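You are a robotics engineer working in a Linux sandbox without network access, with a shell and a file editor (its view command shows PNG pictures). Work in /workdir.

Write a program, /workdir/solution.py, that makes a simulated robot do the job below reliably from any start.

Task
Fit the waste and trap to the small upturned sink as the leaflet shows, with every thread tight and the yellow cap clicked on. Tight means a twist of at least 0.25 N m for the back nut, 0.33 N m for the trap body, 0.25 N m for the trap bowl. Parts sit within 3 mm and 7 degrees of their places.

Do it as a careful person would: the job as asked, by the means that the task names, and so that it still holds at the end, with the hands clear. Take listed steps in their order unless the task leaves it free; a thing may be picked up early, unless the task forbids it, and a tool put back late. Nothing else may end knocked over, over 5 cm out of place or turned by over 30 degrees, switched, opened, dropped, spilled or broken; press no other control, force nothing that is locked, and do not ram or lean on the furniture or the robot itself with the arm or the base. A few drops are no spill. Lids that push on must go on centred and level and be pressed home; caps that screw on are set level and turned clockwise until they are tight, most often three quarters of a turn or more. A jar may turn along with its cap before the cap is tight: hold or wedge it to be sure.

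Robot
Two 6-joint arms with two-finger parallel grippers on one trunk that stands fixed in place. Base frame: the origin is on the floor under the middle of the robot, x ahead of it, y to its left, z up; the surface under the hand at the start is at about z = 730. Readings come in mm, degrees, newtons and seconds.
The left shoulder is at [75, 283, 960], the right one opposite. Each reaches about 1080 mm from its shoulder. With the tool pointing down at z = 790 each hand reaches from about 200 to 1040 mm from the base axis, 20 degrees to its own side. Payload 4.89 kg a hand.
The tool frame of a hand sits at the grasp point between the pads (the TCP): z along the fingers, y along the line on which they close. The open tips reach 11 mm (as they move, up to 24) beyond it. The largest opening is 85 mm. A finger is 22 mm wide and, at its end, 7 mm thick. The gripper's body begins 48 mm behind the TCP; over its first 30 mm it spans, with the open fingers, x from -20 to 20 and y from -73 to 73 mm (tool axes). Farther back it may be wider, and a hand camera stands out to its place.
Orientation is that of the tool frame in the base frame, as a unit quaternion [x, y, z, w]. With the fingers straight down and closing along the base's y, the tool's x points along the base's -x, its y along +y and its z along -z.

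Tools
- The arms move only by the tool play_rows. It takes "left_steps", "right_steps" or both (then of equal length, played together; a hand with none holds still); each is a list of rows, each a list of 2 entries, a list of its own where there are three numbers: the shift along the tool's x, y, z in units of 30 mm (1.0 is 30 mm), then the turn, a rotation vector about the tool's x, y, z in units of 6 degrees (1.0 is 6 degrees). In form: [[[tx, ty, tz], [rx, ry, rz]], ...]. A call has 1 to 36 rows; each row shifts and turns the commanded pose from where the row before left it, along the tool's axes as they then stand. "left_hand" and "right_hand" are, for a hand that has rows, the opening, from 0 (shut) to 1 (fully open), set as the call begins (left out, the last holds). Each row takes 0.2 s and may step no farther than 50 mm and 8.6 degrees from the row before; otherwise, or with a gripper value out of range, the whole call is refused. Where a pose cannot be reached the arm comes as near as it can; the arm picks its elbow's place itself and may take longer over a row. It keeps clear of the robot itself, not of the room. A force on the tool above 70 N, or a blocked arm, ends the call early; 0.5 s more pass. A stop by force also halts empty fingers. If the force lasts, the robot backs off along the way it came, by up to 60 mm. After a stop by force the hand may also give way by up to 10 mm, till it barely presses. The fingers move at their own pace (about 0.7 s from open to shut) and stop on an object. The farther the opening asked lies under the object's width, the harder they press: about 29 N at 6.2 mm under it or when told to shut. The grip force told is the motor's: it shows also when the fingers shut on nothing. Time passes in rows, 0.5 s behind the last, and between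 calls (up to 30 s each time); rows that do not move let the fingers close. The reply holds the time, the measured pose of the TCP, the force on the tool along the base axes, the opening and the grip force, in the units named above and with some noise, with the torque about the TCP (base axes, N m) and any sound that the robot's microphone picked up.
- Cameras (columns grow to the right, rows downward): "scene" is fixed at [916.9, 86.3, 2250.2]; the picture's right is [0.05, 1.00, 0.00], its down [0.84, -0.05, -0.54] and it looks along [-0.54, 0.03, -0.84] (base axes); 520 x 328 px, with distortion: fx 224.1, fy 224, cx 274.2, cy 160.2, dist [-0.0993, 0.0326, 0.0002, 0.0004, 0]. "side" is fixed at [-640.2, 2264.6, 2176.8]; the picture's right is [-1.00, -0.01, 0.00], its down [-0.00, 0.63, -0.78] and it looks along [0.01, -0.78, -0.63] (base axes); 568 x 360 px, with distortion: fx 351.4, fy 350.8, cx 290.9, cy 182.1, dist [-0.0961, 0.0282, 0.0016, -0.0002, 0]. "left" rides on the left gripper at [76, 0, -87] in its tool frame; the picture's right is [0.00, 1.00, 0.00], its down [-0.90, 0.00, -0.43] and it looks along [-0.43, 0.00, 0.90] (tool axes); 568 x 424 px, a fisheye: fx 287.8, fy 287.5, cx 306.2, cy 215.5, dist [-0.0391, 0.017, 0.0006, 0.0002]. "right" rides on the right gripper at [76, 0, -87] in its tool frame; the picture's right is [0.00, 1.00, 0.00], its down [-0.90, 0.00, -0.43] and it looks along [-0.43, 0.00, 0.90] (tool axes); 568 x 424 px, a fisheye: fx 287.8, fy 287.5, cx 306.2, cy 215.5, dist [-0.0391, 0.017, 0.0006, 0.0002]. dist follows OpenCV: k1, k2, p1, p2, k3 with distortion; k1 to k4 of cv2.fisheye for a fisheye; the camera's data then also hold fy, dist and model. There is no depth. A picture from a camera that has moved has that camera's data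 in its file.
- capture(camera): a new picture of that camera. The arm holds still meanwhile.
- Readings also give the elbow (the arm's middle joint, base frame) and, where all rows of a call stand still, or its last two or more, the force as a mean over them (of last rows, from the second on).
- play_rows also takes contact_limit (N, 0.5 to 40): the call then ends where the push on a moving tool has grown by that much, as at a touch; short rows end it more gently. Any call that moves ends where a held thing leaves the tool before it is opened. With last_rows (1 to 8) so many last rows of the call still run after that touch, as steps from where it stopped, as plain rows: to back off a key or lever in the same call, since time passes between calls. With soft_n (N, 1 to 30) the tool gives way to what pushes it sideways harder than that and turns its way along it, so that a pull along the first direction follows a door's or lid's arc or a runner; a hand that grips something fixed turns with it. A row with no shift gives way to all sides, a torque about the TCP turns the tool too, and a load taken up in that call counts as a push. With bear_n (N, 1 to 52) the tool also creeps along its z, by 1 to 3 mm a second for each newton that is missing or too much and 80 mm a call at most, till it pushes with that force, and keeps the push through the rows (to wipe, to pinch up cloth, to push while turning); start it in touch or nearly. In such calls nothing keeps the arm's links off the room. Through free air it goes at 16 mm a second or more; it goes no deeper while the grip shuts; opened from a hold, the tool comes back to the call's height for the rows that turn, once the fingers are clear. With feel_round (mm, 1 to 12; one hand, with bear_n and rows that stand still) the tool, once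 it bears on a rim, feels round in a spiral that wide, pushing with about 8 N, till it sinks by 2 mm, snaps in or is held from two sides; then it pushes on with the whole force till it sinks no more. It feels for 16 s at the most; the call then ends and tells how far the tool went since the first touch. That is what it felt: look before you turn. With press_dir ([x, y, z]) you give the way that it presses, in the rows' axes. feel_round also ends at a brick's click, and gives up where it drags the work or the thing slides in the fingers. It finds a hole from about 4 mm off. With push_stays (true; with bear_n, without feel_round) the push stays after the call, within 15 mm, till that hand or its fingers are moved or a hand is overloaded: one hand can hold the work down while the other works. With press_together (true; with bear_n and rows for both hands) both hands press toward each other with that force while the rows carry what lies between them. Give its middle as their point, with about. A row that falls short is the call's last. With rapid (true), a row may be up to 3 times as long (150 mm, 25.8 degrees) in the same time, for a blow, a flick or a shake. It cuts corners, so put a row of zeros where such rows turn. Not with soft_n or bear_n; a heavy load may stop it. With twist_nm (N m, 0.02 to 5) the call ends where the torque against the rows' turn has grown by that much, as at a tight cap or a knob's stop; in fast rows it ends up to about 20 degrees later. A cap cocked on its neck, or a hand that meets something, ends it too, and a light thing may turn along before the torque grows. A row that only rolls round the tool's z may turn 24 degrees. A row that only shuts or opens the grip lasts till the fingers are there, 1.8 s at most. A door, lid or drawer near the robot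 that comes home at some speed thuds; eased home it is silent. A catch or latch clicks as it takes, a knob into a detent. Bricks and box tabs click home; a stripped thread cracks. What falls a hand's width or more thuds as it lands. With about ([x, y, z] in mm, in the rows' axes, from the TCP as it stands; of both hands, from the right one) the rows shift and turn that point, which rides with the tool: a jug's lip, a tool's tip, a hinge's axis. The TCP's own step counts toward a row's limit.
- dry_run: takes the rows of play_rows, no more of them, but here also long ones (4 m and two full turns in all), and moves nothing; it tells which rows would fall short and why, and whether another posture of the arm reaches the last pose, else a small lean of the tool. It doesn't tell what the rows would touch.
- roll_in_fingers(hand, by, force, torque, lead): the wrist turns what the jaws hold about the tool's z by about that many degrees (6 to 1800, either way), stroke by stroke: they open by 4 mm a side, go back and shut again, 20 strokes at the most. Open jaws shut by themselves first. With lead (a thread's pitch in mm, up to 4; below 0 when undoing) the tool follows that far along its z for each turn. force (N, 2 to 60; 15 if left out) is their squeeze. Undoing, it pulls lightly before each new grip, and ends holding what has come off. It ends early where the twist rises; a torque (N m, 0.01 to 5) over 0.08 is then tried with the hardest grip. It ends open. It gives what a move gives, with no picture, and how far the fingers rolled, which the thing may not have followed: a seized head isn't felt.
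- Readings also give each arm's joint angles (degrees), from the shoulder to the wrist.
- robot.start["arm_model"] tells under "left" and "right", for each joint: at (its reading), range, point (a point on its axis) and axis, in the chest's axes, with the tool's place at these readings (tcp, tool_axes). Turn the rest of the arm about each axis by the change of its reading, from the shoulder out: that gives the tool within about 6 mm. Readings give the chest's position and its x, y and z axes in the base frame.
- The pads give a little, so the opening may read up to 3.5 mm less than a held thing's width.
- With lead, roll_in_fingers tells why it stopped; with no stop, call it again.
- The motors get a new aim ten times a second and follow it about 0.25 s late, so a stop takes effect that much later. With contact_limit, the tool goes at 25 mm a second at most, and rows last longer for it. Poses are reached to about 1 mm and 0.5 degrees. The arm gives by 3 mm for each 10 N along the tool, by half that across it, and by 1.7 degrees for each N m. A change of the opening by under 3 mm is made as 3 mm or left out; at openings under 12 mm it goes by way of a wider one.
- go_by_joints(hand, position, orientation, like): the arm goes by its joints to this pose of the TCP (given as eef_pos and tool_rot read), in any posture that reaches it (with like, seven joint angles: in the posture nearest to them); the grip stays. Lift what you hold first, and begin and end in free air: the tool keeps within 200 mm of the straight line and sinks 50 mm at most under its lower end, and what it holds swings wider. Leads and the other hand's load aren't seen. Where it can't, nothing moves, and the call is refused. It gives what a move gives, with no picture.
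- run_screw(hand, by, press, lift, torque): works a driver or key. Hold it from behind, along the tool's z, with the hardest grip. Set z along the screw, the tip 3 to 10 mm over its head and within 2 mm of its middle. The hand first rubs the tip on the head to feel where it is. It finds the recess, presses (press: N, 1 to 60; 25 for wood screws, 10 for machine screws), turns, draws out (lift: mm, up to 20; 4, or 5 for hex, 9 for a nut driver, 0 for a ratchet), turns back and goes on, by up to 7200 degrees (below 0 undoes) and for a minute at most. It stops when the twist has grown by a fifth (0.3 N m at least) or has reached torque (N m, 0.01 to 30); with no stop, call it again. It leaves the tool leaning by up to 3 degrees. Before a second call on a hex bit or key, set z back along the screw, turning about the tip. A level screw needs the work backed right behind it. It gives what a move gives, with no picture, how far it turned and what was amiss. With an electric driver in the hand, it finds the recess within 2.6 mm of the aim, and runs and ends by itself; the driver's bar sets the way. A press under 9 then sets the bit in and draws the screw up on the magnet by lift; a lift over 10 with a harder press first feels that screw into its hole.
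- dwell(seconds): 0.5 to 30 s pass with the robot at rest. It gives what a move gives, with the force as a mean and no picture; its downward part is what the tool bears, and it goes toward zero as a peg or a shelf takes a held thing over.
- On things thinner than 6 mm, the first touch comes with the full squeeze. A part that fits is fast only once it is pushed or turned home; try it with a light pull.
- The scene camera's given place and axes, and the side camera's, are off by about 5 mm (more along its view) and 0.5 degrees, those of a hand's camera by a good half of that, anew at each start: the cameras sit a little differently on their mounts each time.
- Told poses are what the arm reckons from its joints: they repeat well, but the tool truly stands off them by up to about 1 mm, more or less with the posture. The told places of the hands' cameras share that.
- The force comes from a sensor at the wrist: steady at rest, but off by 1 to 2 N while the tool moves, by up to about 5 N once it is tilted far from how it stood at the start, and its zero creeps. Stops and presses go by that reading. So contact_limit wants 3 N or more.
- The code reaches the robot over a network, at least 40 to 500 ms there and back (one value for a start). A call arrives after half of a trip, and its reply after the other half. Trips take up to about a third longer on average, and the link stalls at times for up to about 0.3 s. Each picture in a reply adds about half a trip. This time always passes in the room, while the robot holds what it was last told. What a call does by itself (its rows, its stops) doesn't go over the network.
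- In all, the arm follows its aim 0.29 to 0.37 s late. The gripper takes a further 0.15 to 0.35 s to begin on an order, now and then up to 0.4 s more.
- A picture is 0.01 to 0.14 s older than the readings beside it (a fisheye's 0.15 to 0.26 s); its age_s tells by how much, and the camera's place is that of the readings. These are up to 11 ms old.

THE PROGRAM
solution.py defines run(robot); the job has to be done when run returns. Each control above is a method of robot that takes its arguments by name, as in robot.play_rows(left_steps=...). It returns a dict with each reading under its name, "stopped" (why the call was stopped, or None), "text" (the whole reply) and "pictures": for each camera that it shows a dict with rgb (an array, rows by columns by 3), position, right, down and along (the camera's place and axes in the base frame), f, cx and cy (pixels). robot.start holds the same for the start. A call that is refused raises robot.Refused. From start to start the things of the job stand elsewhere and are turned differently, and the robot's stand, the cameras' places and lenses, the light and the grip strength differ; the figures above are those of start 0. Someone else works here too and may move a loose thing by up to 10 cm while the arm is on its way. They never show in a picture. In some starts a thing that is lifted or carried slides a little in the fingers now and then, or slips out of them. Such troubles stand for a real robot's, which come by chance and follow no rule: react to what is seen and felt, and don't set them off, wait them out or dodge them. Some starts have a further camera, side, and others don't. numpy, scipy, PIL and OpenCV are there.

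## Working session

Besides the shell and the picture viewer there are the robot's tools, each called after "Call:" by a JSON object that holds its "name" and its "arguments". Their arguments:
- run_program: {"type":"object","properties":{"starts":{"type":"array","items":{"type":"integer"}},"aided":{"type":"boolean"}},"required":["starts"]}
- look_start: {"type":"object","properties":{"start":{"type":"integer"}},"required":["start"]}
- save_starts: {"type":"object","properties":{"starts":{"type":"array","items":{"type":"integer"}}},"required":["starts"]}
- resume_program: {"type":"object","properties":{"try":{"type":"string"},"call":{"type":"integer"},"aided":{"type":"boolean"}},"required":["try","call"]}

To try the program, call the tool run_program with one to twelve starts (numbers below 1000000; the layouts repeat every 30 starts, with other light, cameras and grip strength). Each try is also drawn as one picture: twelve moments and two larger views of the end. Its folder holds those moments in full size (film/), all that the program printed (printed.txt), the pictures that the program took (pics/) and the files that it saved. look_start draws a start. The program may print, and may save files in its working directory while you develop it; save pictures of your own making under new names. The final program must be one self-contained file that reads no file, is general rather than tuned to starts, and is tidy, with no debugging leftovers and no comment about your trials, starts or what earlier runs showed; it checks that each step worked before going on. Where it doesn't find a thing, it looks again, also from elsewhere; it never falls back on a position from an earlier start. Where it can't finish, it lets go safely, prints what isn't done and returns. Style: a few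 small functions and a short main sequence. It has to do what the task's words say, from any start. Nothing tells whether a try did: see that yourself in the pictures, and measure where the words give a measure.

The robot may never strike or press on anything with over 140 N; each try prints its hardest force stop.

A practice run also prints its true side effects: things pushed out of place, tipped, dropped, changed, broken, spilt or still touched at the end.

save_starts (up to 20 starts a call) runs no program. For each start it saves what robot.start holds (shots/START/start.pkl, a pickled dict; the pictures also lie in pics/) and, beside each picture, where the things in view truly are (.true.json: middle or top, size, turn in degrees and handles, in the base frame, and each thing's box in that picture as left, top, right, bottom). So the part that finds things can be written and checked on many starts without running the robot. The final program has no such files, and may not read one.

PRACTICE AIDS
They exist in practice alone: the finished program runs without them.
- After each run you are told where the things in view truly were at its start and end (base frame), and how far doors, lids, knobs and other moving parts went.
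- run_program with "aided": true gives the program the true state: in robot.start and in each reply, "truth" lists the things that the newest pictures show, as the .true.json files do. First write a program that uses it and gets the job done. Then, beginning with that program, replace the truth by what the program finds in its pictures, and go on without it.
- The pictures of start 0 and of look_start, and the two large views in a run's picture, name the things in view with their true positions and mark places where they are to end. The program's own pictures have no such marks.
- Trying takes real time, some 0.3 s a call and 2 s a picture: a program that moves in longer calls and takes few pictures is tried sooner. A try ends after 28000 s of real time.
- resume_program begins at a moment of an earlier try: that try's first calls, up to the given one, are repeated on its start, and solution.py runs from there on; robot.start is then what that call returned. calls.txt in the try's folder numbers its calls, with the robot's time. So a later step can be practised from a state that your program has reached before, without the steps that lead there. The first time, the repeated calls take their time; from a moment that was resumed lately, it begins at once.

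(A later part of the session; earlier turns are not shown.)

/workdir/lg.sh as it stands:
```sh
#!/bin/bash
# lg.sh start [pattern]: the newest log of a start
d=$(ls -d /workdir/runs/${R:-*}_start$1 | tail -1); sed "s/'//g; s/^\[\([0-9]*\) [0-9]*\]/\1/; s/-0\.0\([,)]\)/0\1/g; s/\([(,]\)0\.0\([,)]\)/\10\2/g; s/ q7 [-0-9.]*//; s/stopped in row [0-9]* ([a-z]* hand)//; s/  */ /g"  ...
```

Call:
{"name": "resume_program", "arguments": {"try": "runs/083_start141", "call": 615, "aided": true}}

```text
start 141: the program ran to its end; ended at 1673 s after 43 calls; force stops 0; side effects: none; picture: runs/084_start141/film.png
truly, at the start (base frame, mm): rubber washer middle [370.0, 120.0, 751.0], turned -90.0 degrees; overflow collar middle [460.0, 168.0, 751.0], turned -18.0 degrees; rubber washer middle [370.0, 205.0, 751.0], turned -90.0 degrees; tail seal middle [581.0, 111.0, 745.0], turned -17.0 degrees; dip tube middle [407.0, -376.0, 775.0], turned -40.0 degrees; trap seal middle [570.0, -250.0, 751.0], turned -90.0 degrees; back nut middle [541.0, 278.0, 743.0], turned -142.0 degrees; trap body middle [308.0, -284.0, 764.0], turned 55.0 degrees; trap bowl middle [638.0, -339.0, 760.0], turned 168.0 degrees; blanking cap middle [474.0, -262.0, 749.0], turned 8.0 degrees; small upturned sink middle [470.0, -65.0, 811.0], turned -90.0 degrees; waste leaflet middle [778.0, -34.0, 863.0], turned -79.0 degrees
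truly, at the end (base frame, mm): rubber washer middle [470.0, -62.0, 820.0], turned -139.0 degrees; overflow collar middle [470.0, -79.0, 834.0], turned -94.0 degrees; rubber washer middle [471.0, -62.0, 847.0], turned -173.0 degrees; tail seal middle [470.0, -62.0, 880.0], turned -21.0 degrees; dip tube middle [471.0, -63.0, 925.0], turned -40.0 degrees; trap seal middle [471.0, -63.0, 924.0], turned -14.0 degrees; back nut middle [471.0, -62.0, 857.0], turned 58.0 degrees; trap body middle [471.0, -59.0, 903.0], turned -90.0 degrees; trap bowl middle [639.0, -339.0, 760.0], turned 169.0 degrees; blanking cap middle [474.0, -262.0, 749.0], turned 8.0 degrees
The overflow collar is tight, but not quite in its place.
The trap bowl is tight, but not quite in its place.
The yellow cap is tight, but not quite in its place.
```

```bash
cd /workdir; R=084 ./lg.sh 141 . 150 | grep -v "work moved" | sed 's/err([^)]*)//; s/Tz [-0-9.]*//; s/the push on.*//' | head -30
```

```text
622 examine trap seal v3 0.61 (-0.6,4.9,52.6) t20  tt20 mis(2.1,10.6,20.0,0)
624 {contact_limit: 6} 10 (-3.2,9.4,63.2) F (-0.2,1.0,-0.1)  w 68.3 
625 centred tube (0.4,1.8,43.0) t0  tt0
631 examine trap seal v6 0.60 (-0.6,4.8,52.5) t20  tt20 mis(2.1,10.5,19.8,0)
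633 {contact_limit: 3} 8 (0.8,3.0,81.4) F (-0.7,0.3,1.3)  w 39.1 : the force 
634 {bear_n: 3} 4 (1.0,2.5,79.5) F (-0.8,-0.4,3.0)  w 49.6 
635 {contact_limit: 4} 4 (1.3,2.5,79.4) F (-0.4,-0.5,2.2)  w 49.6 : the force 
636 {bear_n: 6} 3 (1.4,2.7,79.1) F (-1.2,-2.3,4.7)  w 50.0 
637 {bear_n: 1} 2 (0.9,2.6,79.5) F (0.9,-0.7,1.8)  w 49.6 
638 pressed False (0.6,3.1,42.0) t0  tt15
644 examine trap seal v9 0.54 (0.5,2.9,50.5) t17  tt15 mis(0.4,8.5,16.8,0)
646 {contact_limit: 3} 8 (0.9,3.3,81.3) F (-0.3,0.3,-0.5)  w 38.8 : the force 
647 {bear_n: 3} 4 (0.9,3.4,74.7) F (-0.6,0.3,0.2)  w 49.0 
648 {contact_limit: 4} 3 (1.3,2.9,73.4) F (0.1,-1.6,-0.7)  w 49.3 : the force 
649 {bear_n: 6} 3 (1.0,3.2,73.8) F (-2.6,-1.6,6.8)  w 49.6 
650 {bear_n: 1} 2 (1.1,3.3,74.3) F (-0.6,-0.4,1.1)  w 49.3 
651 pressed False (0.7,3.3,42.0) t0  tt0
657 examine trap seal v12 0.51 (0.5,2.0,42.0) t0  tt0 mis(1.3,0,0.0,0)
657 == DONE trap seal
658 END robot time 1673.3
```

```bash
cd /workdir; wc -l src/*.py; cat src/h_work.py
```

```text
   92 src/a_pose.py
  174 src/b_shape.py
  264 src/c_view.py
  138 src/d_arm.py
  174 src/e_bench.py
  168 src/f_find.py
  165 src/g_hold.py
  314 src/h_work.py
 1489 total


# ---------------------------------------------------------------- handling

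def straddle(bench, part, grip, check=True):
    """Put the open fingers round a part, after a last look that it is still there."""
    arm, tool = bench.arm, part.pose @ grip.tool
    above = shift(way_out(tool) * 40) @ tool
    go(bench, above, grip.opening)
    if check and grade(part, part.pose, [arm.look()], bench.others(part, tool[:3, 3], 200)) < 0.12:
        raise Trouble("the %s is no longer there" % part.name)
    arm.reach(line(arm.aim, above))
    if arm.touch(tool, 6) or norm((arm.pose - tool)[:3, 3]) > 4:
        raise Trouble("the fingers did not get to the %s" % part.name)


def take_hold(bench, part, grip, check=True):
    """Close the fingers on a part. At a ring that lies flat, they first go right down to the surface and stay there."""
    arm = bench.arm
    straddle(bench, part, grip, check)
    shut = part.shut if part.shut < grip.width else grip.width - 8
    if moved(part.pose, part.shape.skin)[:, 2].max() < bench.level(part.pose[:3, 3]) + 7:
        arm.stay(grip.width + 5, rows=3, bear_n=3)
        arm.stay(shut, rows=3, bear_n=3)
    arm.stay(shut)
    squashed = part.rubber and grip.width > 2 * part.shape.inner[0]
    if arm.width > grip.width + 3 or arm.width < shut + 1 and not squashed:
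        raise Trouble("the fingers missed the %s" % part.name)


def let_go(bench, opening):
    arm = bench.arm
    arm.load = None
    arm.stay(opening)
    arm.reach(line(arm.aim, shift(way_out(arm.aim) * 40) @ arm.aim, 20))


def check_hold(arm):
    if abs(arm.width - arm.gripped) > 3 and not arm.load.rubber:
        raise Trouble("the %s slid in the fingers" % arm.load.name)


def pick_up(bench, part, grip):
    arm = bench.arm
    take_hold(bench, part, grip)
    arm.load, arm.held, arm.taken, arm.gripped = part, grip.tool, arm.pose, arm.width
    part.turned, part.fast, arm.heard = 0, False, ""
    arm.reach(line(arm.aim, shift(way_out(arm.aim) * 25) @ arm.aim, 10))
    check_hold(arm)


def hover(bench, part, goal, rise):
    """Bring the held part so high over a pose, after a look at how it sits in the fingers: it may have swung or sunk."""
    arm = bench.arm
    go(bench, raised(goal, rise + 15) @ arm.held)
    check_hold(arm)
    if not part.soft:
        views, others, rated = [arm.look()], [bench.sink], []
        for sunk, swing in ((0, 0.3), (0, 3), (7, 1), (14, 1)):
            pose = fit(part.shape, raised(part.pose, -sunk), views, (1.5, 0.1, 1.5, 0.2, swing, 2), (6, 4, 3, 2, 2), others, arm.pose)
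            rated.append((grade(part, pose, views, others) - (0.13 if sunk else swing / 90), pose))
        arm.held = inv(ranked(rated)[0][1]) @ arm.pose
    arm.reach(line(arm.aim, raised(goal, rise) @ arm.held))


def set_down(bench, part, grip, goal):
    pick_up(bench, part, grip)
    hover(bench, part, goal, 15)
    bench.arm.touch(raised(goal, -2.5) @ bench.arm.held)
    let_go(bench, grip.opening)


def unseat(bench, part, grip, goal):
    """Ease a limp ring partly off its stand, so that a finger fits inside it. A full grip would bind it to the stand."""
    straddle(bench, part, grip)
    bench.arm.stay(grip.width - 2.5)
    bench.arm.follow([raised(bench.arm.aim, (goal - part.pose)[2, 3]), goal @ grip.tool])
    part.pose = raised(goal, -7)
    let_go(bench, grip.opening)


def find_mouth(arm, tool, lever):
    """Ease a held ring onto a post that it meets with the TCP at a pose, and tell how far it had to be moved over.

    Where it bears on the post's rim, the torque tells on which side. The rim lies by the lever under the TCP.
    """
    over = np.zeros(3)
    for _ in range(6):
        arm.reach(line(arm.aim, shift(over + 2 * Z) @ tool, 5))
        free = arm.force[2]
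        for depth in (1, 2.3, 3.6):
            if arm.force[2] - free < 3.5:
                arm.reach([shift(over - depth * Z) @ tool])
        if arm.force[2] - free < 1.3:
            break
        bearing = arm.wrench()
        arm.reach([shift(over + 3 * Z) @ tool])
        force, torque = bearing - arm.wrench()
        over = over + 0.8 * unit(cross(Z, torque + cross(Z * lever / 1000, force)))
    return over


def start_thread(arm, part):
    """Turn the held part a little, till a light pull shows that its thread has taken.

    A thread ends three turns after it takes. So a part that has to end facing one way
    must take at once, or else is lifted off and set on again.
    """
    start, angle = arm.aim, 24 if part.round else 4
    for _ in range(10):
        arm.stay(rows=3, bear_n=10)
        arm.twist(angle, 5, bear_n=10)
        arm.stay(rows=2, bear_n=2)
        resting = arm.aim
        arm.follow([raised(resting, 3)] * 2)
        if (arm.pose - resting)[2, 3] < 1.3:
            arm.follow([resting])
            part.turned = 45
            return arm.twist(45 - angle, bear_n=8)
        arm.reach(line(arm.aim, raised(start, 5 if part.round else 14)))
        arm.touch(raised(start, -1), 6)
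    raise Trouble("the thread of the %s did not take" % part.name)


def insert(bench, part, grip, goal):
    """Set a part on the work; start its thread, or click it on."""
    arm, centre = bench.arm, goal[:3, 3]
    work = np.vstack([moved(other.pose, other.shape.skin) for other in bench.others(part, centre, 130)])
    mouth = work[norm((work - centre)[:, :2], axis=1) < part.shape.outer[0] + 4, 2].max()
    rise = max(mouth - moved(goal, part.shape.skin)[:, 2].min(), 0)
    pick_up(bench, part, grip)
    hover(bench, part, goal, rise + 14)
    tool = goal @ arm.held
    if part.shape.inner[0] > 20 and not part.soft:
        tool = shift(find_mouth(arm, raised(tool, rise), tool[2, 3] + rise - mouth)) @ tool
    arm.touch(raised(tool, -2.5))
    if (arm.pose - tool)[2, 3] > 3.5 and not part.rubber:
        arm.stay(rows=2, bear_n=8, feel_round=4)
    if part.torque:
        start_thread(arm, part)
        bench.slide([thing for thing in bench.work() if thing is not part], (part.pose - bench.seat(part))[:3, 3])
    if part is bench.cap:
        arm.stay(rows=4, bear_n=20)
        part.fast = "snap" in arm.heard
    if not part.rubber:
        arm.stay(rows=2, bear_n=1)
    let_go(bench, grip.opening)
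    if part.rubber:
        part.pose = bench.seat(part)


def bring(bench, part):
    """Take a part to its seat, or first set it down so that it can be taken there."""
    ways = [(straight_grips, seat_goals, insert), (slanted_grips, table_goals, set_down), (crosswise_grips, table_goals, set_down)]
    if part is bench.trap_seal:
        ways = [(straight_grips, leaning_goals, unseat) if bench.on_stand(part.pose, 8) else (wall_grips, seat_goals, insert)]
    for arm in arms_for(bench, part.pose[:3, 3]):
        employ(bench, arm)
        for grips, goals, move in ways:
            chosen = plan(bench, part, grips, goals)
            if chosen:
                bench.tried.append(part.pose @ chosen[0].tool)
                return move(bench, part, *chosen)
    raise Trouble("there is no room to take the %s" % part.name)


def stroke(arm, part, zero):
    """Turn the held part as far as the wrist goes: briskly, then in small steps near the end of its three turns."""
    brisk = min(arm.winding(arm.joints) - 2, 1040 - part.turned)
    if brisk > 0:
        part.turned = 1040 if arm.twist(brisk, bear_n=8, twist_nm=0.3) else part.turned + brisk
    strained = 0
    while part.turned >= 1040 and not part.fast and arm.winding(arm.joints) > 5:
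        resisted = arm.torque[2] - zero > 0.12
        arm.twist(1.5 if strained else 2.5 if resisted else 5, bear_n=24 + 2 * strained if resisted else 8)
        strained += arm.torque[2] - zero > 0.3
        part.fast = arm.torque[2] - zero > part.torque or strained > 8


def screw(bench, part):
    """Run a started thread down, stroke by stroke, and tighten it."""
    arm, centre = bench.arm, bench.seat(part)[:2, 3]
    for _ in range(10):
        part.pose = shift([*centre, part.pose[2, 3]]) @ turn(Z, heading(part.pose))
        grips = [(cost + winding_cost(arm, part.pose @ grip.tool), grip) for cost, grip in straight_grips(bench, part) if cost < 0.1]
        grip = next(iter(best_grips(bench, part, grips, 1)), None)
        if grip is None:
            raise Trouble("there is no room to turn the %s" % part.name)
        zero = arm.torque[2]
        take_hold(bench, part, grip, check=False)
        held = inv(arm.pose) @ part.pose
        stroke(arm, part, zero)
        arm.stay(rows=2, bear_n=1)
        part.pose = arm.pose @ held
        part.pose = raised(part.pose, max(-bench.misfit(part)[1], 0))  # the fingers may have slid down it
        let_go(bench, grip.opening)
        centre = part.pose[:2, 3]
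        if part.fast:
            return


def centre_ring(bench, part):
    """Scoop the low side of a cocked ring in against the neck, so that its high side can slip off the neck's rim."""
    arm, seat, low = bench.arm, bench.seat(part)[:3, 3], unit(part.pose[:3, 2] * (1, 1, 0))
    sag = max(seat[2] - 1 - moved(part.pose, part.shape.skin)[:, 2].min(), 0)
    scoops = []
    for aside in range(-60, 61, 10):
        side = moved(turn(Z, aside), low)
        hand = turn(cross(Z, side), 15) @ hand_down(np.zeros(3), wrapped(2 * math.degrees(math.atan2(side[1], side[0])) + 180) / 2)
        end = shift(seat + 28 * side - 2.5 * Z) @ hand @ shift((0, -34 * np.sign(hand[:3, 1] @ side), -fingertip(68)))
        scoops.append((abs(aside) / 30, (side, shift(8 * side - 1.8 * sag * Z) @ end, end)))
    for side, start, end in roomiest(scoops, lambda scoop: bench.gap(moved(scoop[1], hand_points(68)), part), 2):
        go(bench, raised(start, 50), 68)
        arm.touch(start, 6)
        arm.reach(line(arm.aim, end, 2) + [end] + line(end, shift(3 * side + 10 * Z) @ end, 3) + [raised(end, 45)])


def press(bench, part):
    """Push a part home with the fingertips, one of them on its high side. By spreading, they draw a ring off a rim."""
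    arm, seat = bench.arm, bench.seat(part)
    top = part.shape.skin[:, 2].max() + fingertip(part.press)
    grips = (Grip(hand_down(Z * top, spin), part.press, part.press) for spin in range(0, 360, 15))
    options = [(-20 * abs((seat @ grip.tool)[:3, 1] @ part.pose[:3, 2]) + (seat @ grip.tool)[0, 0], grip) for grip in grips]
    arm.heard = ""
    for grip in roomiest(options, lambda grip: bench.gap(moved(raised(seat, 4) @ grip.tool, hand_points(part.press)), part), 1):
        tool = seat @ grip.tool
        go(bench, raised(tool, (part.pose - seat)[2, 3] + 25), part.press - part.spread)
        if part.spread and arm.touch(raised(tool, -2), 3):
            arm.stay(part.press, rows=4, bear_n=3)
        arm.touch(raised(tool, -2))
        arm.stay(rows=3, bear_n=6 if part.press else 25)
        arm.stay(rows=2, bear_n=1)
        arm.reach(line(arm.aim, raised(arm.aim, 15), 8))
    part.pose, part.fast = seat, "snap" in arm.heard


def is_home(bench, part):
    aside, above, tilt, askew = bench.misfit(part)
    return aside < 2.5 and abs(above) < 2.5 and tilt < 6 and abs(askew) < 6 and (part.fast or bool(part.press))


def recover(bench, error):
    """Put back what the hand still holds, or guess where it fell; then open the hand and take it clear."""
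    arm, part = bench.arm, bench.arm.load
    lost = part and "left the" in str(error)
    with suppress(Trouble):
        if part and not lost and not part.turned:
            go(bench, raised(arm.taken, 30))
            arm.touch(arm.taken)
    with suppress(Trouble):
        let_go(bench, arm.width + 12)
    if lost and norm((part.pose - bench.seat(part))[:2, 3]) < 25:
        part.pose = raised(bench.seat(part), part.entry)
    elif lost:
        skin = moved(part.pose, part.shape.skin)
        part.pose = raised(part.pose, (bench.level(skin) - skin[:, 2]).max())


def next_step(bench, part, last):
    """What a part needs, as it is seen to lie; None once it is as far home as it will go."""
    aside, _, _, askew = bench.misfit(part)
    if is_home(bench, part):
        return None
    if not bench.carries(part) or abs(askew) > 5 and not part.torque:
        return bring
    if part.torque:
        return None if part.fast else screw
    return centre_ring if part is bench.trap_seal and aside > (3 if last is centre_ring else 1.5) else press


def install(bench, part):
    """Work on a part until the pictures show it home."""
    step = None
    for _ in range(14):
        locate(bench, part)
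        step = next_step(bench, part, step)
        if step is None:
            return
        step(bench, part)
    raise Trouble("the %s would not go home" % part.name)


def persist(bench, part, before):
    """Install a part in spite of mishaps. After one, the part before is checked again unless it is covered."""
    mishaps = 0
    while True:
        try:
            if mishaps and before:
                locate(bench, part)
                if not bench.carries(part):
                    install(bench, before)
            return install(bench, part)
        except Trouble as error:
            recover(bench, error)
            mishaps += 3 if isinstance(error, Knock) else 1
            if mishaps >= 8:
                raise


def run(robot):
    bench = Bench(robot)
    waiting = bench.parts[:8] + [bench.tube] + bench.parts[8:]  # the loose tube is checked again before the bowl hides it
    before = None
    try:
        take_stock(bench)
        while waiting:
            persist(bench, waiting[0], before)
            before = waiting.pop(0)
            if not is_home(bench, before):
                print("The %s is tight, but not quite in its place." % before.name)
    except Trouble as error:
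        print("Not fitted: %s (%s)." % (", ".join(dict.fromkeys(part.name for part in waiting)), error))
    with suppress(Trouble):
        park(bench, bench.arm)
```

```bash
cd /workdir; cat src/a_pose.py src/b_shape.py; cat mk.sh st.sh lg.sh sm.sh
```

```text
"""Fit the waste and the bottle trap to the upturned sink, in the order of the leaflet.

Lengths are in mm and angles in degrees. A pose is a 4 x 4 matrix in the base frame.
"""
import math
from contextlib import suppress
from dataclasses import dataclass, replace
from functools import lru_cache
from itertools import product

import cv2
import numpy as np
from numpy.linalg import inv, norm
from scipy.spatial.transform import Rotation

X, Y, Z = np.eye(3)
DOWN = np.diag([-1.0, 1.0, -1.0, 1.0])


class Trouble(Exception):
    """A step did not go as meant and has to be looked at afresh."""


class Knock(Trouble):
    """The arm has run into something."""


# ---------------------------------------------------------------- poses

def shift(vector):
    pose = np.eye(4)
    pose[:3, 3] = vector
    return pose


def turn(axis, angle, about=np.zeros(3)):
    pose = np.eye(4)
    pose[:3, :3] = cv2.Rodrigues(np.radians(angle) * np.asarray(axis, float))[0]
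    pose[:3, 3] = about - pose[:3, :3] @ about
    return pose


def moved(pose, points):
    return points @ pose[:3, :3].T + pose[:3, 3]


def unit(vectors):
    return vectors / (norm(vectors, axis=-1, keepdims=True) + 1e-12)


def cross(a, b):
    return a[..., [1, 2, 0]] * b[..., [2, 0, 1]] - a[..., [2, 0, 1]] * b[..., [1, 2, 0]]


def rotation_vector(pose):
    return Rotation.from_matrix(pose[:3, :3]).as_rotvec(degrees=True)


def angle_between(a, b):
    return math.degrees(math.atan2(norm(cross(a, b)), a @ b))


def aligning(a, b, about=np.zeros(3)):
    """The shortest turn that takes the direction a to b."""
    axis = cross(a, b)
    return turn(unit(axis) if norm(axis) > 1e-9 else X, angle_between(a, b), about)


def heading(pose):
    """The turn about the vertical that is left once the pose is stood upright."""
    level = aligning(pose[:3, 2], Z) @ pose
    return math.degrees(math.atan2(level[1, 0], level[0, 0]))


def wrapped(angle):
    return (angle + 180) % 360 - 180


def hand_down(point, yaw):
    return shift(point) @ turn(Z, yaw) @ DOWN


def raised(pose, rise):
    return shift(Z * rise) @ pose


def tilt_of(pose):
    return angle_between(pose[:3, 2], Z)


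def ranked(entries):
    return sorted(entries, key=lambda entry: -entry[0])


# ---------------------------------------------------------------- shapes

def pipe(bottom, top, outer, inner=0.0, x=0.0, y=0.0):
    """An upright pipe; a pipe is its two ends and its two radii."""
    return [x, y, bottom, x, y, top, outer, inner]


def branch(start, end, z, outer, inner=0.0):
    return [start, 0, z, end, 0, z, outer, inner]


class Shape:
    """A union of pipes in its own frame. Those of the filling take up room but show no edges."""

    def __init__(self, *pipes, filling=(), spacing=3.0):
        self.drawn = len(pipes)
        pipes = np.array([*pipes, *filling], float)
        self.base, self.outer, self.inner = pipes[:, :3], pipes[:, 6], pipes[:, 7]
        self.length = norm(pipes[:, 3:6] - self.base, axis=1)
        self.axis = unit(pipes[:, 3:6] - self.base)
        self.spacing = spacing
        rims, skin, core = [], [], []
        for k, length, outer, inner in zip(range(self.drawn), self.length, self.outer, self.inner):
            rims += [self.circle(k, at, radius, spacing) for at in (0, length) for radius in (outer, inner) if radius]
            skin += [self.circle(k, at, outer, 5)[0] for at in np.linspace(0, length, 2 + int(length / 5))]
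            middle = max((outer + inner) / 2, outer - 5)
            count = 1 + int(length / 12)
            core += [self.circle(k, (at + 0.5) * length / count, middle, 4 * spacing)[0] for at in range(count)]
        self.rims, self.tangents = (np.vstack(column) for column in zip(*rims))
        self.skin, self.core = np.vstack(skin), np.vstack(core)
        self.radius = norm(self.skin, axis=1).max()
        ends, reach = pipes[:, :6].reshape(-1, 2, 3), (self.outer[:, None] * (1 - abs(self.axis)))[:, None]
        self.box = (ends - reach).min((0, 1)), (ends + reach).max((0, 1))

    def circle(self, k, at, radius, spacing):
        angles = np.linspace(0, 2 * np.pi, 4 * max(2, round(radius * 1.6 / spacing)), endpoint=False)[:, None]
        spokes = np.cos(angles) * Y + np.sin(angles) * cross(self.axis[k], Y)
        return self.base[k] + at * self.axis[k] + radius * spokes, cross(self.axis[k], spokes)

    def distance(self, points):
        """How far each point lies outside the material."""
        offsets = points[:, None] - self.base
        along = (offsets * self.axis).sum(-1)
        radial = np.sqrt(np.maximum((offsets ** 2).sum(-1) - along ** 2, 0))
        across = np.maximum(radial - self.outer, np.where(self.inner > 0, self.inner - radial, -np.inf))
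        beyond = np.maximum(-along, along - self.length)
        outside = np.hypot(np.maximum(across, 0), np.maximum(beyond, 0))
        return (outside + np.minimum(np.maximum(across, beyond), 0)).min(1)

    def hides(self, points, eye, skin=0.3):
        """Whether material lies between each point and the eye."""
        rays = eye - points
        along = points @ self.axis.T - (self.base * self.axis).sum(1)
        rate = rays @ self.axis.T + 1e-9
        ends = (skin - along) / rate, (self.length - skin - along) / rate
        enter, leave = np.maximum(np.minimum(*ends), 0), np.minimum(np.maximum(*ends), 1)
        a = (rays ** 2).sum(1)[:, None] - rate ** 2 + 1e-6
        b = (points * rays).sum(1)[:, None] - rays @ self.base.T - along * rate
        c = ((points[:, None] - self.base) ** 2).sum(-1) - along ** 2
        first, nearest, last = (c + t * (2 * b + t * a) for t in (enter, np.clip(-b / a, enter, leave), leave))
        in_wall = (self.inner == 0) | (np.maximum(first, last) > (self.inner + skin) ** 2)
        return ((enter < leave) & (nearest < (self.outer - skin) ** 2) & in_wall).any(1)

    def outline(self, eye):
        """Points on the edges that an eye sees, and the edges' directions."""
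        points, tangents = [self.rims], [self.tangents]
        for base, axis, length, outer in zip(self.base[:self.drawn], self.axis, self.length, self.outer):
            toward = eye - base - (eye - base) @ axis * axis
            cosine = outer / norm(toward)
            if cosine < 1:
                count = max(1, round(length / self.spacing))
                line = base + np.outer((np.arange(count) + 0.5) * length / count, axis) + outer * cosine * unit(toward)
                side = outer * math.sqrt(1 - cosine ** 2) * unit(cross(axis, toward))
                points += [line + side, line - side]
                tangents.append(np.tile(axis, (2 * count, 1)))
        points, tangents = np.vstack(points), np.vstack(tangents)
        seen = ~self.hides(points, eye)
        return points[seen], tangents[seen]


@dataclass(eq=False)
class Part:
    """A thing on the bench. Its origin is the middle of its axis; a branch that matters points along x."""
    name: str
    shape: Shape
    colour: tuple = (0, 0, 0)  # logarithms: brightness, red over green, blue over green
    rests: tuple = (0,)  # the tilts in which it can lie
    reversible: bool = False
    seat: float = 0  # its height, when fitted, over the top of the sink's tail
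    entry: float = 0  # how far over its seat it is set down
    tips: float = 0  # how far up its axis the fingertips go
    shut: float = 0  # the opening that holds it
    rubber: bool = False
    soft: bool = False  # whether the grip squashes it
    lead: float = 0  # how far it is set down short of its turn, since a thread will take it round
    torque: float = 0  # the twist that its thread is given, N m
    press: float = 0  # the opening with which the fingertips press it home
    spread: float = 0  # by how much they spread to that opening as they bear on it
    shows: float = 0.3  # the least grade at which it is believed to be on the work
    pose: np.ndarray = None
    missing: bool = False  # whether it is being searched for
    turned: float = 0  # how far it has been screwed on
    fast: bool = False  # whether it has been felt to be tight, or heard to click

    @property
    def round(self):
        return not self.shape.base[:, 0].any()

    def across(self, z):
        """Its outer diameter near a height on its axis."""
        radii = norm(self.shape.skin[:, :2], axis=1)
        return 2 * radii[(abs(self.shape.skin[:, 2] - z) < 7.5) & (radii < self.shape.outer[0] + 0.1)].max()


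def kit():
    """The parts in the leaflet's order."""
    washer = Part("lower washer", Shape(pipe(-2.5, 2.5, 28.8, 20.2)), (-1.65, 0, 0), reversible=True,
                  seat=-62.5, entry=2.5, tips=-4.5, shut=54, rubber=True, press=50, spread=11)
    body = Shape(pipe(-33, 19.3, 27.6, 20.6), pipe(18.5, 33.7, 22.6, 19.6), branch(21, 62.8, 1, 16, 12.8),
                 branch(-22, -57, -4, 7.75), pipe(-4, 31, 7.75, 4.3, x=-57), pipe(10, 19, 10.5, x=-57),
                 filling=[pipe(-20, 20, 22, 19), pipe(-22, -14, 22, 12)])
    return [
        washer,
        Part("overflow collar", Shape(pipe(-11, 11, 26.8, 20.6), branch(22, 57.8, 0, 8.9, 6)), (-0.75, -0.02, 0.03),
             (0, 90), True, seat=-48.6, tips=-5, shut=46, lead=3, press=43),
        replace(washer, name="upper washer", seat=-35, entry=0),
        Part("back nut", Shape(pipe(-7, 7, 27.8, 20.6)), (-1.1, -0.45, -0.3), (0, 90), True,
             seat=-25.3, entry=7.5, tips=-3, shut=45, torque=0.42),
        Part("tail seal", Shape(pipe(3, 5.5, 19.6, 11.5), pipe(-5.5, 3.5, 14.3, 11.5), spacing=2), (-1.1, 1.05, -0.2),
             (0, 35, 180), seat=-1.5, entry=3, tips=-1.5, shut=12, rubber=True, soft=True, press=28),
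        Part("trap body", body, (0.05, 0, 0), (0, 90, 180), seat=21, entry=7.5, tips=3, shut=40, lead=16, torque=0.5),
        Part("dip tube", Shape(pipe(-35, 35, 13.6, 11.8)), (-0.7, 0.04, -0.04), (0, 90), True,
             seat=43, tips=17, shut=15, press=20),
        Part("trap seal", Shape(pipe(-2.5, 2.5, 28.9, 23.5)), (-0.75, -0.48, 0.55), reversible=True,
             seat=42, entry=41, tips=-9.8, rubber=True, soft=True, press=49, spread=10),
        Part("trap bowl", Shape(pipe(-24, 23.5, 27.6, 23), filling=[pipe(20, 24, 24.5)]), (0.1, 0, 0), (0, 90, 180),
             seat=69, entry=6, tips=1.5, shut=42, torque=0.42, shows=0.46),
        Part("yellow cap", Shape(pipe(-9, 8.8, 10.7, 8), filling=[pipe(6, 9.3, 9)], spacing=1.5), (-0.7, 0.27, -1.3),
             (0, 90, 180), seat=48, entry=1, tips=-3, shut=10)]


def fingertip(width):
    """How far the fingertips reach beyond the TCP at an opening."""
    return math.sqrt(57.1 ** 2 - (width / 2 - 4.9) ** 2) - 32.7


def hand_blocks(width):
    """The gripper as blocks, each given by its eight corners in the tool frame; the last three are out of sight."""
    half, tip = width / 2, fingertip(width)
    finger = [(11, (half, half + 7, tip), (half, half + 7, tip - 38)),
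              (8, (half + 7, half + 13, tip - 6), (half + 7, half + 13, tip - 38)),
              (19.5, (half, half + 31, tip - 40), (half - 2, half + 31, tip - 55)),
              (14, (half + 17, half + 31, tip - 50), (52, 70, -88)),
              (19.5, (half - 2, half + 12, tip - 48), (6, 22, -80))]
    blocks = [[[x, side * y, z] for *ys, z in ends for y in ys for x in (-reach, reach)]
              for reach, *ends in finger for side in (-1, 1)]
    for xs, reach, zs in (((-20, 20), 42, (-48, -100)), ((-38, 38), 38, (-97, -200)),
                          ((-55, -30), 16, (-82, -122)), ((62, 98), 15, (-80, -115))):
        blocks.append([[x, y, z] for z in zs for y in (-reach, reach) for x in xs])
    return np.array(blocks, float)


@lru_cache(None)
def hand_points(width):
    """Points all through the gripper, the closer together the nearer its tips."""
    points = []
    for corners in hand_blocks(width).reshape(-1, 2, 2, 2, 3):
        spacing = 5.5 - min(corners[..., 2].max(), 0) / 4.5
        sides = (norm(np.diff(corners, axis=k), axis=-1).max() for k in range(3))
        shares = (np.linspace([1, 0], [0, 1], 1 + math.ceil(side / spacing)) for side in sides)
        points.append(np.einsum("ai,bj,ck,ijkx->abcx", *shares, corners).reshape(-1, 3))
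    return np.vstack(points)
#!/bin/bash
# mk.sh [verbosity] [run call steps]: build the development version
cd /workdir; cat src/*.py dev/wrap.py > solution.py; echo "_VERB = ${1:-0}" >> solution.py
python3 - "$2" "$3" "${4:-10}" >> solution.py <<'P'
import sys,pickle
r,c,n=sys.argv[1:]
if not r: print('_RESUME = None')
else:
    S=pickle.load(open(f'runs/{r}/states.pkl','rb'))
    if int(c) not in S: print('states at',{k:pickle.loads(v)['k'] for k,v in S.items()},file=sys.stderr)
    print('_RESUME =',repr(S[int(c)])); print('_STEPS =',n)
P
python3 -c "import ast;ast.parse(open('solution.py').read())"
#!/bin/bash
# st.sh run: resume points of a run
python3 -c "
import pickle,sys
S=pickle.load(open('/workdir/runs/$1/states.pkl','rb')); print({k:pickle.loads(v)['k'] for k,v in S.items()})"
#!/bin/bash
# lg.sh start [pattern]: the newest log of a start
d=$(ls -d /workdir/runs/${R:-*}_start$1 | tail -1); sed "s/'//g; s/^\[\([0-9]*\) [0-9]*\]/\1/; s/-0\.0\([,)]\)/0\1/g; s/\([(,]\)0\.0\([,)]\)/\10\2/g; s/ q7 [-0-9.]*//; s/stopped in row [0-9]* ([a-z]* hand)//; s/  */ /g" $d/log.txt | grep -E "${2:-.}" | cut -c1-${3:-170}
#!/bin/bash
# sm.sh run: one line per try, with troubles
for d in $(ls -d /workdir/runs/$1_start* | sort -t t -k3 -n); do
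echo "${d##*_start}: $(grep -c DONE $d/log.txt) $(grep -h 'screwed' $d/log.txt | sed 's/.*total //; s/ .*//' | tr '\n' ' ')took $(grep -h 'took after' $d/log.txt | sed 's/.*after //; s/ .*//' | tr '\n' ' ')ring $(grep -c 'examine trap seal' $d/log.txt) $(grep -h 'TROUBLE\|Traceback' $d/log.txt | sed 's/^\[\([0-9]*\) [0-9]*\]/\1/; s/!! TROUBLE in //; s/the //g' | cut -c1-60 | head -${2:-3} | tr '\n' '|')"
done
```

```bash
cd /workdir; cat src/e_bench.py src/f_find.py
```

```text
# ---------------------------------------------------------------- the bench

TABLE, BOARD, STAND, BASIN = -152, -142, -133, -65  # heights from the top of the sink's tail
AHEAD = np.array([500, 0, 730.0 - TABLE])
SPOUT = -90  # the way in which the overflow spout and the trap's outlet point
SINK = Shape(pipe(BASIN - 0.5, 0, 19.4, 15.5), spacing=2, filling=[
    pipe(BOARD, -140, 125), pipe(BOARD, -110, 112), pipe(-110, -80, 105), pipe(-80, -70, 98), pipe(-70, BASIN - 0.5, 88, 15.5)])
STANDS = Shape(pipe(BOARD, -128, 19, x=100, y=-270), *(
    pipe(BOARD, top, radius, x=x, y=y) for x, y, boss in ((-100, 185, 19), (-100, 270, 19), (100, -185, 22.5))
    for top, radius in ((STAND, 26), (STAND + 4, boss))))


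class Bench:
    """The arms and what stands before them, as far as it is known. Places are reckoned from the top of the sink's tail."""

    def __init__(self, robot):
        self.arms = [Arm(robot, "left"), Arm(robot, "right")]
        self.parts = kit()
        self.collar, self.body, self.tube, self.trap_seal, self.cap = (self.parts[k] for k in (1, 5, 6, 7, 9))
        self.sink = Part("sink", SINK, (-1.15, 0.28, -1.25), pose=shift(AHEAD))
        self.stands = Part("stands", STANDS, pose=shift(AHEAD))
        self.tried = []  # the hand's poses in the grips taken so far

    @property
    def origin(self):
        return self.stands.pose[:3, 3]

    def level(self, points):
        """The height of the table, the board or the basin under points."""
        offsets = abs(points - self.origin)
        on_basin = norm((points - self.sink.pose[:3, 3])[..., :2], axis=-1) < 88
        return self.origin[2] + np.select([on_basin, (offsets[..., 0] < 150) & (offsets[..., 1] < 320)], [BASIN, BOARD], TABLE)

    def on_stand(self, pose, within):
        return norm((STANDS.base + self.origin - pose[:3, 3])[:, :2], axis=1).min() < within

    def others(self, part, point=None, within=np.inf):
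        """The sink and the other parts whose poses are known."""
        known = [other for other in self.parts if other is not part and other.pose is not None]
        return [self.sink] + [other for other in known if point is None or norm(other.pose[:3, 3] - point) < within]

    def room_gap(self, points, part=None):
        """How near points come to the wall and to the leaflet's sloping stand, whose foot must be beyond a part on the table."""
        x, y, z = (points - self.origin).T
        foot = max(183, moved(part.pose, part.shape.skin)[:, 0].max() - self.origin[0] + 20 if part else 0)
        leaflet = np.max([0.89 * (foot - x) + 0.454 * (z - TABLE), abs(y) - 310, z - 113], axis=0)
        return min(leaflet.min(), y.min() + 625)

    def gap(self, points, skip=None):
        """How near points come to anything. Heights are known best, so a gap over the table counts threefold.

        A missing part may lie on the work in any way, so a ball of its size there counts as taken.
        """
        x, y, z = (points - self.origin).T
        board = np.max([abs(x) - 150, abs(y) - 320, 3 * (z - BOARD)], axis=0)
        gap = min(3 * (z.min() - TABLE), board.min(), self.room_gap(points, skip))
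        for part in (part for part in self.parts if part.missing):
            centre = self.seat(part)[:3, 3] + Z * max(part.entry, -part.seat)
            gap = min(gap, norm(points - centre, axis=1).min() - part.shape.radius - 5)
        for thing in self.others(skip) + [self.stands]:
            inside = moved(inv(thing.pose), points)
            inside = inside[np.all((inside > thing.shape.box[0] - gap) & (inside < thing.shape.box[1] + gap), axis=1)]
            gap = thing.shape.distance(inside).min(initial=gap)
        return gap

    def arm_gap(self, tool):
        """How near the working arm's links come to the room with the tool at a pose; none is left out of reach."""
        joints = self.arm.solve(tool)
        if joints is None:
            return -np.inf
        points = self.arm.chain(joints)[1][3:]
        return self.room_gap(np.vstack([points, (points[1:] + points[:-1]) / 2])) - 65

    def seat(self, part):
        """The pose that a part has when it is fitted. A collar that is well off its way tells the body that the sink has turned."""
        guide = {self.body: self.collar, self.cap: self.body}.get(part)
        turned = wrapped(heading(guide.pose) - SPOUT) if guide and guide.pose is not None else 0
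        yaw = SPOUT + turned * (min(1, abs(turned) / 15) if part is self.body else 1)
        return self.sink.pose @ turn(Z, yaw) @ shift([-57 * (part is self.cap), 0, part.seat])

    def work(self):
        """The sink and what it carries."""
        return [self.sink] + [part for part in self.parts if self.carries(part)]

    def slide(self, things, way):
        for thing in things:
            thing.pose = shift(way * (1, 1, 0)) @ thing.pose

    def misfit(self, part):
        """How far a part is off its seat: sideways, upward, in tilt and in its turn."""
        off = inv(self.seat(part)) @ part.pose
        return norm(off[:2, 3]), off[2, 3], tilt_of(off), 0 if part.round else heading(off)

    def carries(self, part):
        """Whether the part sits on the work, home or not."""
        if part.pose is None:
            return False
        aside, above, tilt, _ = self.misfit(part)
        return aside < 8 and -6 < above < part.entry + 50 and tilt < 40


# ---------------------------------------------------------------- moving about

def routes(arm, goal, winding):
    """Paths to a pose at which the wrist has this winding: ever higher, straight or by way of an upright hand."""
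    now = arm.winding(arm.joints)
    for height in min(arm.aim[2, 3], goal[2, 3]) + np.arange(0, 480, 20):
        first, last = (raised(pose, max(height - pose[2, 3], 0)) for pose in (arm.aim, goal))
        yield first, line(first, last, roll_near=now - winding), last
        middle = (first + last)[:3, 3] / 2
        middle = hand_down(0.7 * middle + 0.3 * np.array([500, 283 * arm.outward, middle[2]]), 0)
        yield first, line(first, middle, roll_near=now - 168) + line(middle, last, roll_near=168 - winding), last


def go(bench, goal, opening=None):
    """Take the working hand to a pose, over whatever is in its way and within its reach."""
    arm = bench.arm
    joints = arm.solve(goal, 0)
    if joints is None:
        raise Trouble("a pose is out of the %s arm's reach" % arm.side)
    points = np.vstack([hand_points(round(width)) for width in (arm.width, opening or arm.width)])
    if arm.load:
        skin = moved(arm.load.pose, arm.load.shape.skin)  # it may sink in the fingers on the way
        points = np.vstack([points, moved(inv(arm.pose), np.r_[skin, skin - 18 * Z])])
    clear = []
    for first, across, last in routes(arm, goal, arm.winding(joints)):
        if len(clear) < 8 and all(bench.gap(moved(pose, points), arm.load) > 12 for pose in [first] + across):
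            clear.append((sum(arm.solve(pose, 0) is None for pose in across), line(arm.aim, first) + across + line(last, goal)))
            if clear[-1][0] == 0:
                break
    if not clear:
        raise Trouble("there is no way for the %s arm" % arm.side)
    arm.reach(min(clear, key=lambda entry: entry[0])[1], opening)


def park(bench, arm):
    goal = hand_down(bench.origin + (-100, 330 * arm.outward, 240), 0)
    bench.arm = arm
    if norm((arm.pose - goal)[:3, 3]) > 20:
        go(bench, goal)


def employ(bench, arm):
    """Give the work to one arm, and send the other out of its way."""
    if arm is not bench.arm:
        park(bench, bench.arm)
        bench.arm = arm


def arms_for(bench, point):
    """The arms, first the one on the side of a point; over the sink, first the one at work."""
    aside = (point - bench.sink.pose[:3, 3])[:2]
    return sorted(bench.arms, key=lambda arm: -arm.outward * aside[1] if norm(aside) > 90 else arm is not bench.arm)


def views_round(bench, point, offset=(-60, 0, 95), yaws=(-110, 0, 110), lean=0):
    """Pictures of a point from several sides. It lies at the offset from the TCP, or as near it as room and reach allow."""
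    views = []
    for yaw in sorted(yaws, reverse=heading(bench.arm.pose @ DOWN) > 0):
        pose = shift(point) @ turn(Z, yaw) @ turn(Y, -lean) @ DOWN
        goals = (raised(pose, rise) @ shift(-X * ahead - offset) for rise in range(0, 160, 15) for ahead in (0, 45, -45, 90))
        goal = next((goal for goal in goals if bench.gap(moved(goal, hand_points(85))) > 15 and bench.arm_gap(goal) > 5), None)
        if goal is not None:
            try:
                go(bench, goal, 85)
            except Knock:
                raise
            except Trouble:
                pass  # a picture from as far as the hand got will do
            views.append(bench.arm.look())
    return views


# ---------------------------------------------------------------- looking for things

SURE, DOUBTFUL = 0.55, 0.36  # grades that need no second look, and that are just believed at close range
STATIONS = ((0, 275), (0, -275), (130, 0), (-130, 0), (0, 450), (0, -400))


def spot_sink(bench, point):
    """The rough pose of the sink: a brass tail amid a white basin, seen from high over a point."""
    go(bench, hand_down(point + (-30, 0, 320), 0), 85)
    view = bench.arm.look()
    places = (lattice(point - 280, point + 280, 4) + Z * point[2]).reshape(-1, 1, 3)
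    ring = np.array([turn(Z, yaw)[:3, 0] for yaw in range(0, 360, 30)])
    tail = sample(view.likeness(bench.sink), view.project(places + np.r_[18 * ring - 3 * Z, 18 * ring - 40 * Z]))
    basin = sample(view.likeness(bench.stands), view.project(places + np.r_[60 * ring, 80 * ring] + BASIN * Z))
    return shift(places[np.argmax(tail.mean(1) * basin.mean(1) ** 2), 0])


def measure_sink(bench, rough):
    """The pose of the sink as the working arm sees it, or None. This also shows how the arm's camera sits."""
    top = rough[:3, 3]
    views = views_round(bench, top, (25, 0, 75), (-120, -40, 40, 120))
    views += views_round(bench, top, (25, 0, 75), (-130, -60, 60, 130), lean=30)
    views += views_round(bench, top, (0, 0, 160), (-90, 30))
    shifts = np.array(list(product(range(-24, 25, 3), range(-24, 25, 3), range(-6, 7, 3))), float)
    best = 0, None, None
    for offset in (0 * X, 5 * X, -5 * X, 5 * Y, -5 * Y):
        if len(views) >= 5 and best[0] < 0.6:
            for view in views:
                view.remount(shift(offset))
            mount, pose = calibrate(SINK, best_shift(bench.sink, rough, shifts, views, ())[1], shift(offset), views)
            best = ranked([best, (grade(bench.sink, pose, views), mount, pose)])[0]
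    if best[0] < 0.45:
        return None
    _, bench.arm.mount, pose = best
    return pose


def take_stock(bench):
    """Find the sink, let both arms agree on its place, and note where the parts lie."""
    left, right = bench.arms
    park(bench, right)
    bench.arm = left
    for step in ((0, 0, 0), (60, 120, 0), (60, -120, 0)):
        bench.sink.pose = bench.stands.pose = spot_sink(bench, AHEAD + step)
        park(bench, right)
        bench.arm = left
        pose = measure_sink(bench, bench.sink.pose)
        if pose is not None:
            break
    else:
        raise Trouble("the sink was not found")
    bench.sink.pose = bench.stands.pose = pose
    plainest_last = lambda part: (not norm(part.colour[1:]) > 0.2, -part.shape.outer[0], -part.shape.radius)
    survey(bench, STATIONS[0], sorted(bench.parts[:5], key=plainest_last))
    employ(bench, right)
    seen = measure_sink(bench, pose)
    if seen is None:
        raise Trouble("the right arm did not see the sink")
    right.bias = (seen - pose)[:3, 3]
    right.aim = right.pose = shift(-right.bias) @ right.pose
    survey(bench, STATIONS[1], sorted(bench.parts[5:], key=plainest_last))


def survey(bench, station, parts):
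    """Look over a stretch of the table for parts; what is not plain is looked at more closely."""
    centre = bench.origin + (*station, BOARD)
    employ(bench, arms_for(bench, centre)[0])
    views = views_round(bench, centre, (-10, 0, 260), (-90, 0, 90))
    places = lattice(bench.origin + (-185, station[1] - 280, 0), bench.origin + (210, station[1] + 280, 0))
    places[..., 2] = bench.level(places)
    for part in parts if views else ():
        others = bench.others(part)
        found = search(part, views, likely_spots(part, views, places, others, 8), bench.level, others)
        for _ in range(3):
            if not found or found[0][0] < 0.15:
                break
            score, part.pose = found[0]
            if score > SURE or examine(bench, part):
                break
            found = [entry for entry in found if norm((entry[1] - found[0][1])[:3, 3]) > 30]


def examine(bench, part):
    """Look closely where a part is thought to be. Its pose is then exact, or None."""
    centre = part.pose[:3, 3]
    employ(bench, arms_for(bench, centre)[0])
    views, starts = views_round(bench, centre), [part.pose]
    if not views:
        part.pose = None
        return False
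    least = part.shows if bench.carries(part) else DOUBTFUL
    if bench.carries(part):
        follow_work(bench, part, views)
        starts += [raised(bench.seat(part), rise) for rise in range(0, 20 + max(0, round(-part.seat)), 15)]
    others = bench.others(part, centre, 200)
    found = ranked(entry for start in starts for entry in settle(part, start, views, bench.level, others, (9, 20)))
    if not (bench.carries(part) and found and found[0][0] > max(least, DOUBTFUL)):
        found = ranked(found + search(part, views, [np.r_[centre[:2], bench.level(centre)]], bench.level, others))
    score, pose = polish(part, found[0][1], views, others) if found else (0, None)
    part.pose = at_rest(bench, part, pose, views, others) if score > least else None
    for other in bench.others(part, centre, 150)[1:]:
        if not bench.carries(other):
            beside = bench.others(other, centre, 200)
            score, pose = ranked(settle(other, other.pose, views, bench.level, beside, ()) + [(0, None)])[0]
            other.pose = pose if score > DOUBTFUL else other.pose
    if bench.carries(part):
        follow_work(bench, part, views)
    return part.pose is not None


def follow_work(bench, newest, views):
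    """The sink is light, and may slide or turn a little: put it, with what it carries, where the pictures show it."""
    work = bench.work()
    guide = bench.body if bench.body.turned and bench.body in work else bench.sink
    for thing in (guide, bench.collar):
        if thing in work:
            beside = [other for other in work if other is not thing]
            starts = [thing.pose]
            if thing is guide:
                starts += [best_shift(thing, thing.pose, lattice([-far] * 2, [far] * 2, 2).reshape(-1, 3), views, beside)[1]
                           for far in (12, 70)]
            if thing is (bench.collar if guide is bench.sink else guide):
                starts += [thing.pose @ turn(Z, yaw) for yaw in (-28, -14, 14, 28)]
            fits = [fit(thing.shape, start, views, (2, 2, 0.001, 0.001, 0.001, 4), (6, 4, 3, 2, 2), beside) for start in starts]
            pose = max(fits, key=lambda pose: grade(thing, pose, views, beside) - angle_between(pose[:3, 0], thing.pose[:3, 0]) / 500)
            if thing is guide:
                bench.slide([other for other in work if other is not newest], (pose - bench.sink.pose)[:3, 3])
            if thing is not bench.sink:
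                thing.pose = pose


def at_rest(bench, part, pose, views, others):
    """The pose right side up where that is all one, and quite flat where the part looks to stand flat on something."""
    if part.reversible and tilt_of(pose) > 90:
        pose = pose @ turn(X, 180)
    centre, options = pose[:3, 3], [(0.75 * grade(part, pose, views, others), pose)]
    flat = aligning(pose[:3, 2], Z * np.sign(pose[2, 2]), centre) @ pose
    level = bench.origin[2] + STAND + 4 * (not part.rubber) if bench.on_stand(pose, 12) else bench.level(centre)
    gap = (pose - bench.seat(part))[2, 3] if bench.carries(part) else moved(flat, part.shape.skin)[:, 2].min() - level
    if angle_between(pose[:3, 2], flat[:3, 2]) < 8 and abs(gap) < (2.5 if bench.carries(part) else 4.5):
        resting = fit(part.shape, raised(flat, -gap), views, (3, 3, 0.001, 0.001, 0.001, 5), (3, 2, 2), others)
        options.append((grade(part, resting, views, others), resting))
    return ranked(options)[0][1]


def guesses(bench, part):
    """The poses that a part may have, the likeliest first: its last one, its seat and whatever a survey shows."""
    last = part.pose
    yield last
    part.missing = True
    if last is not None and norm((last - bench.seat(part))[:2, 3]) < 100:
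        yield bench.seat(part)
    for station in STATIONS if bench.arm.outward > 0 else np.multiply(STATIONS, (1, -1)):
        survey(bench, station, [part])
        yield part.pose
    yield bench.seat(part)


def locate(bench, part):
    """Find a part: where it was last, or else anywhere on the work or on the table."""
    for guess in guesses(bench, part):
        part.pose = guess
        if guess is not None and examine(bench, part):
            part.missing = False
            return
    raise Trouble("the %s was not found" % part.name)
```

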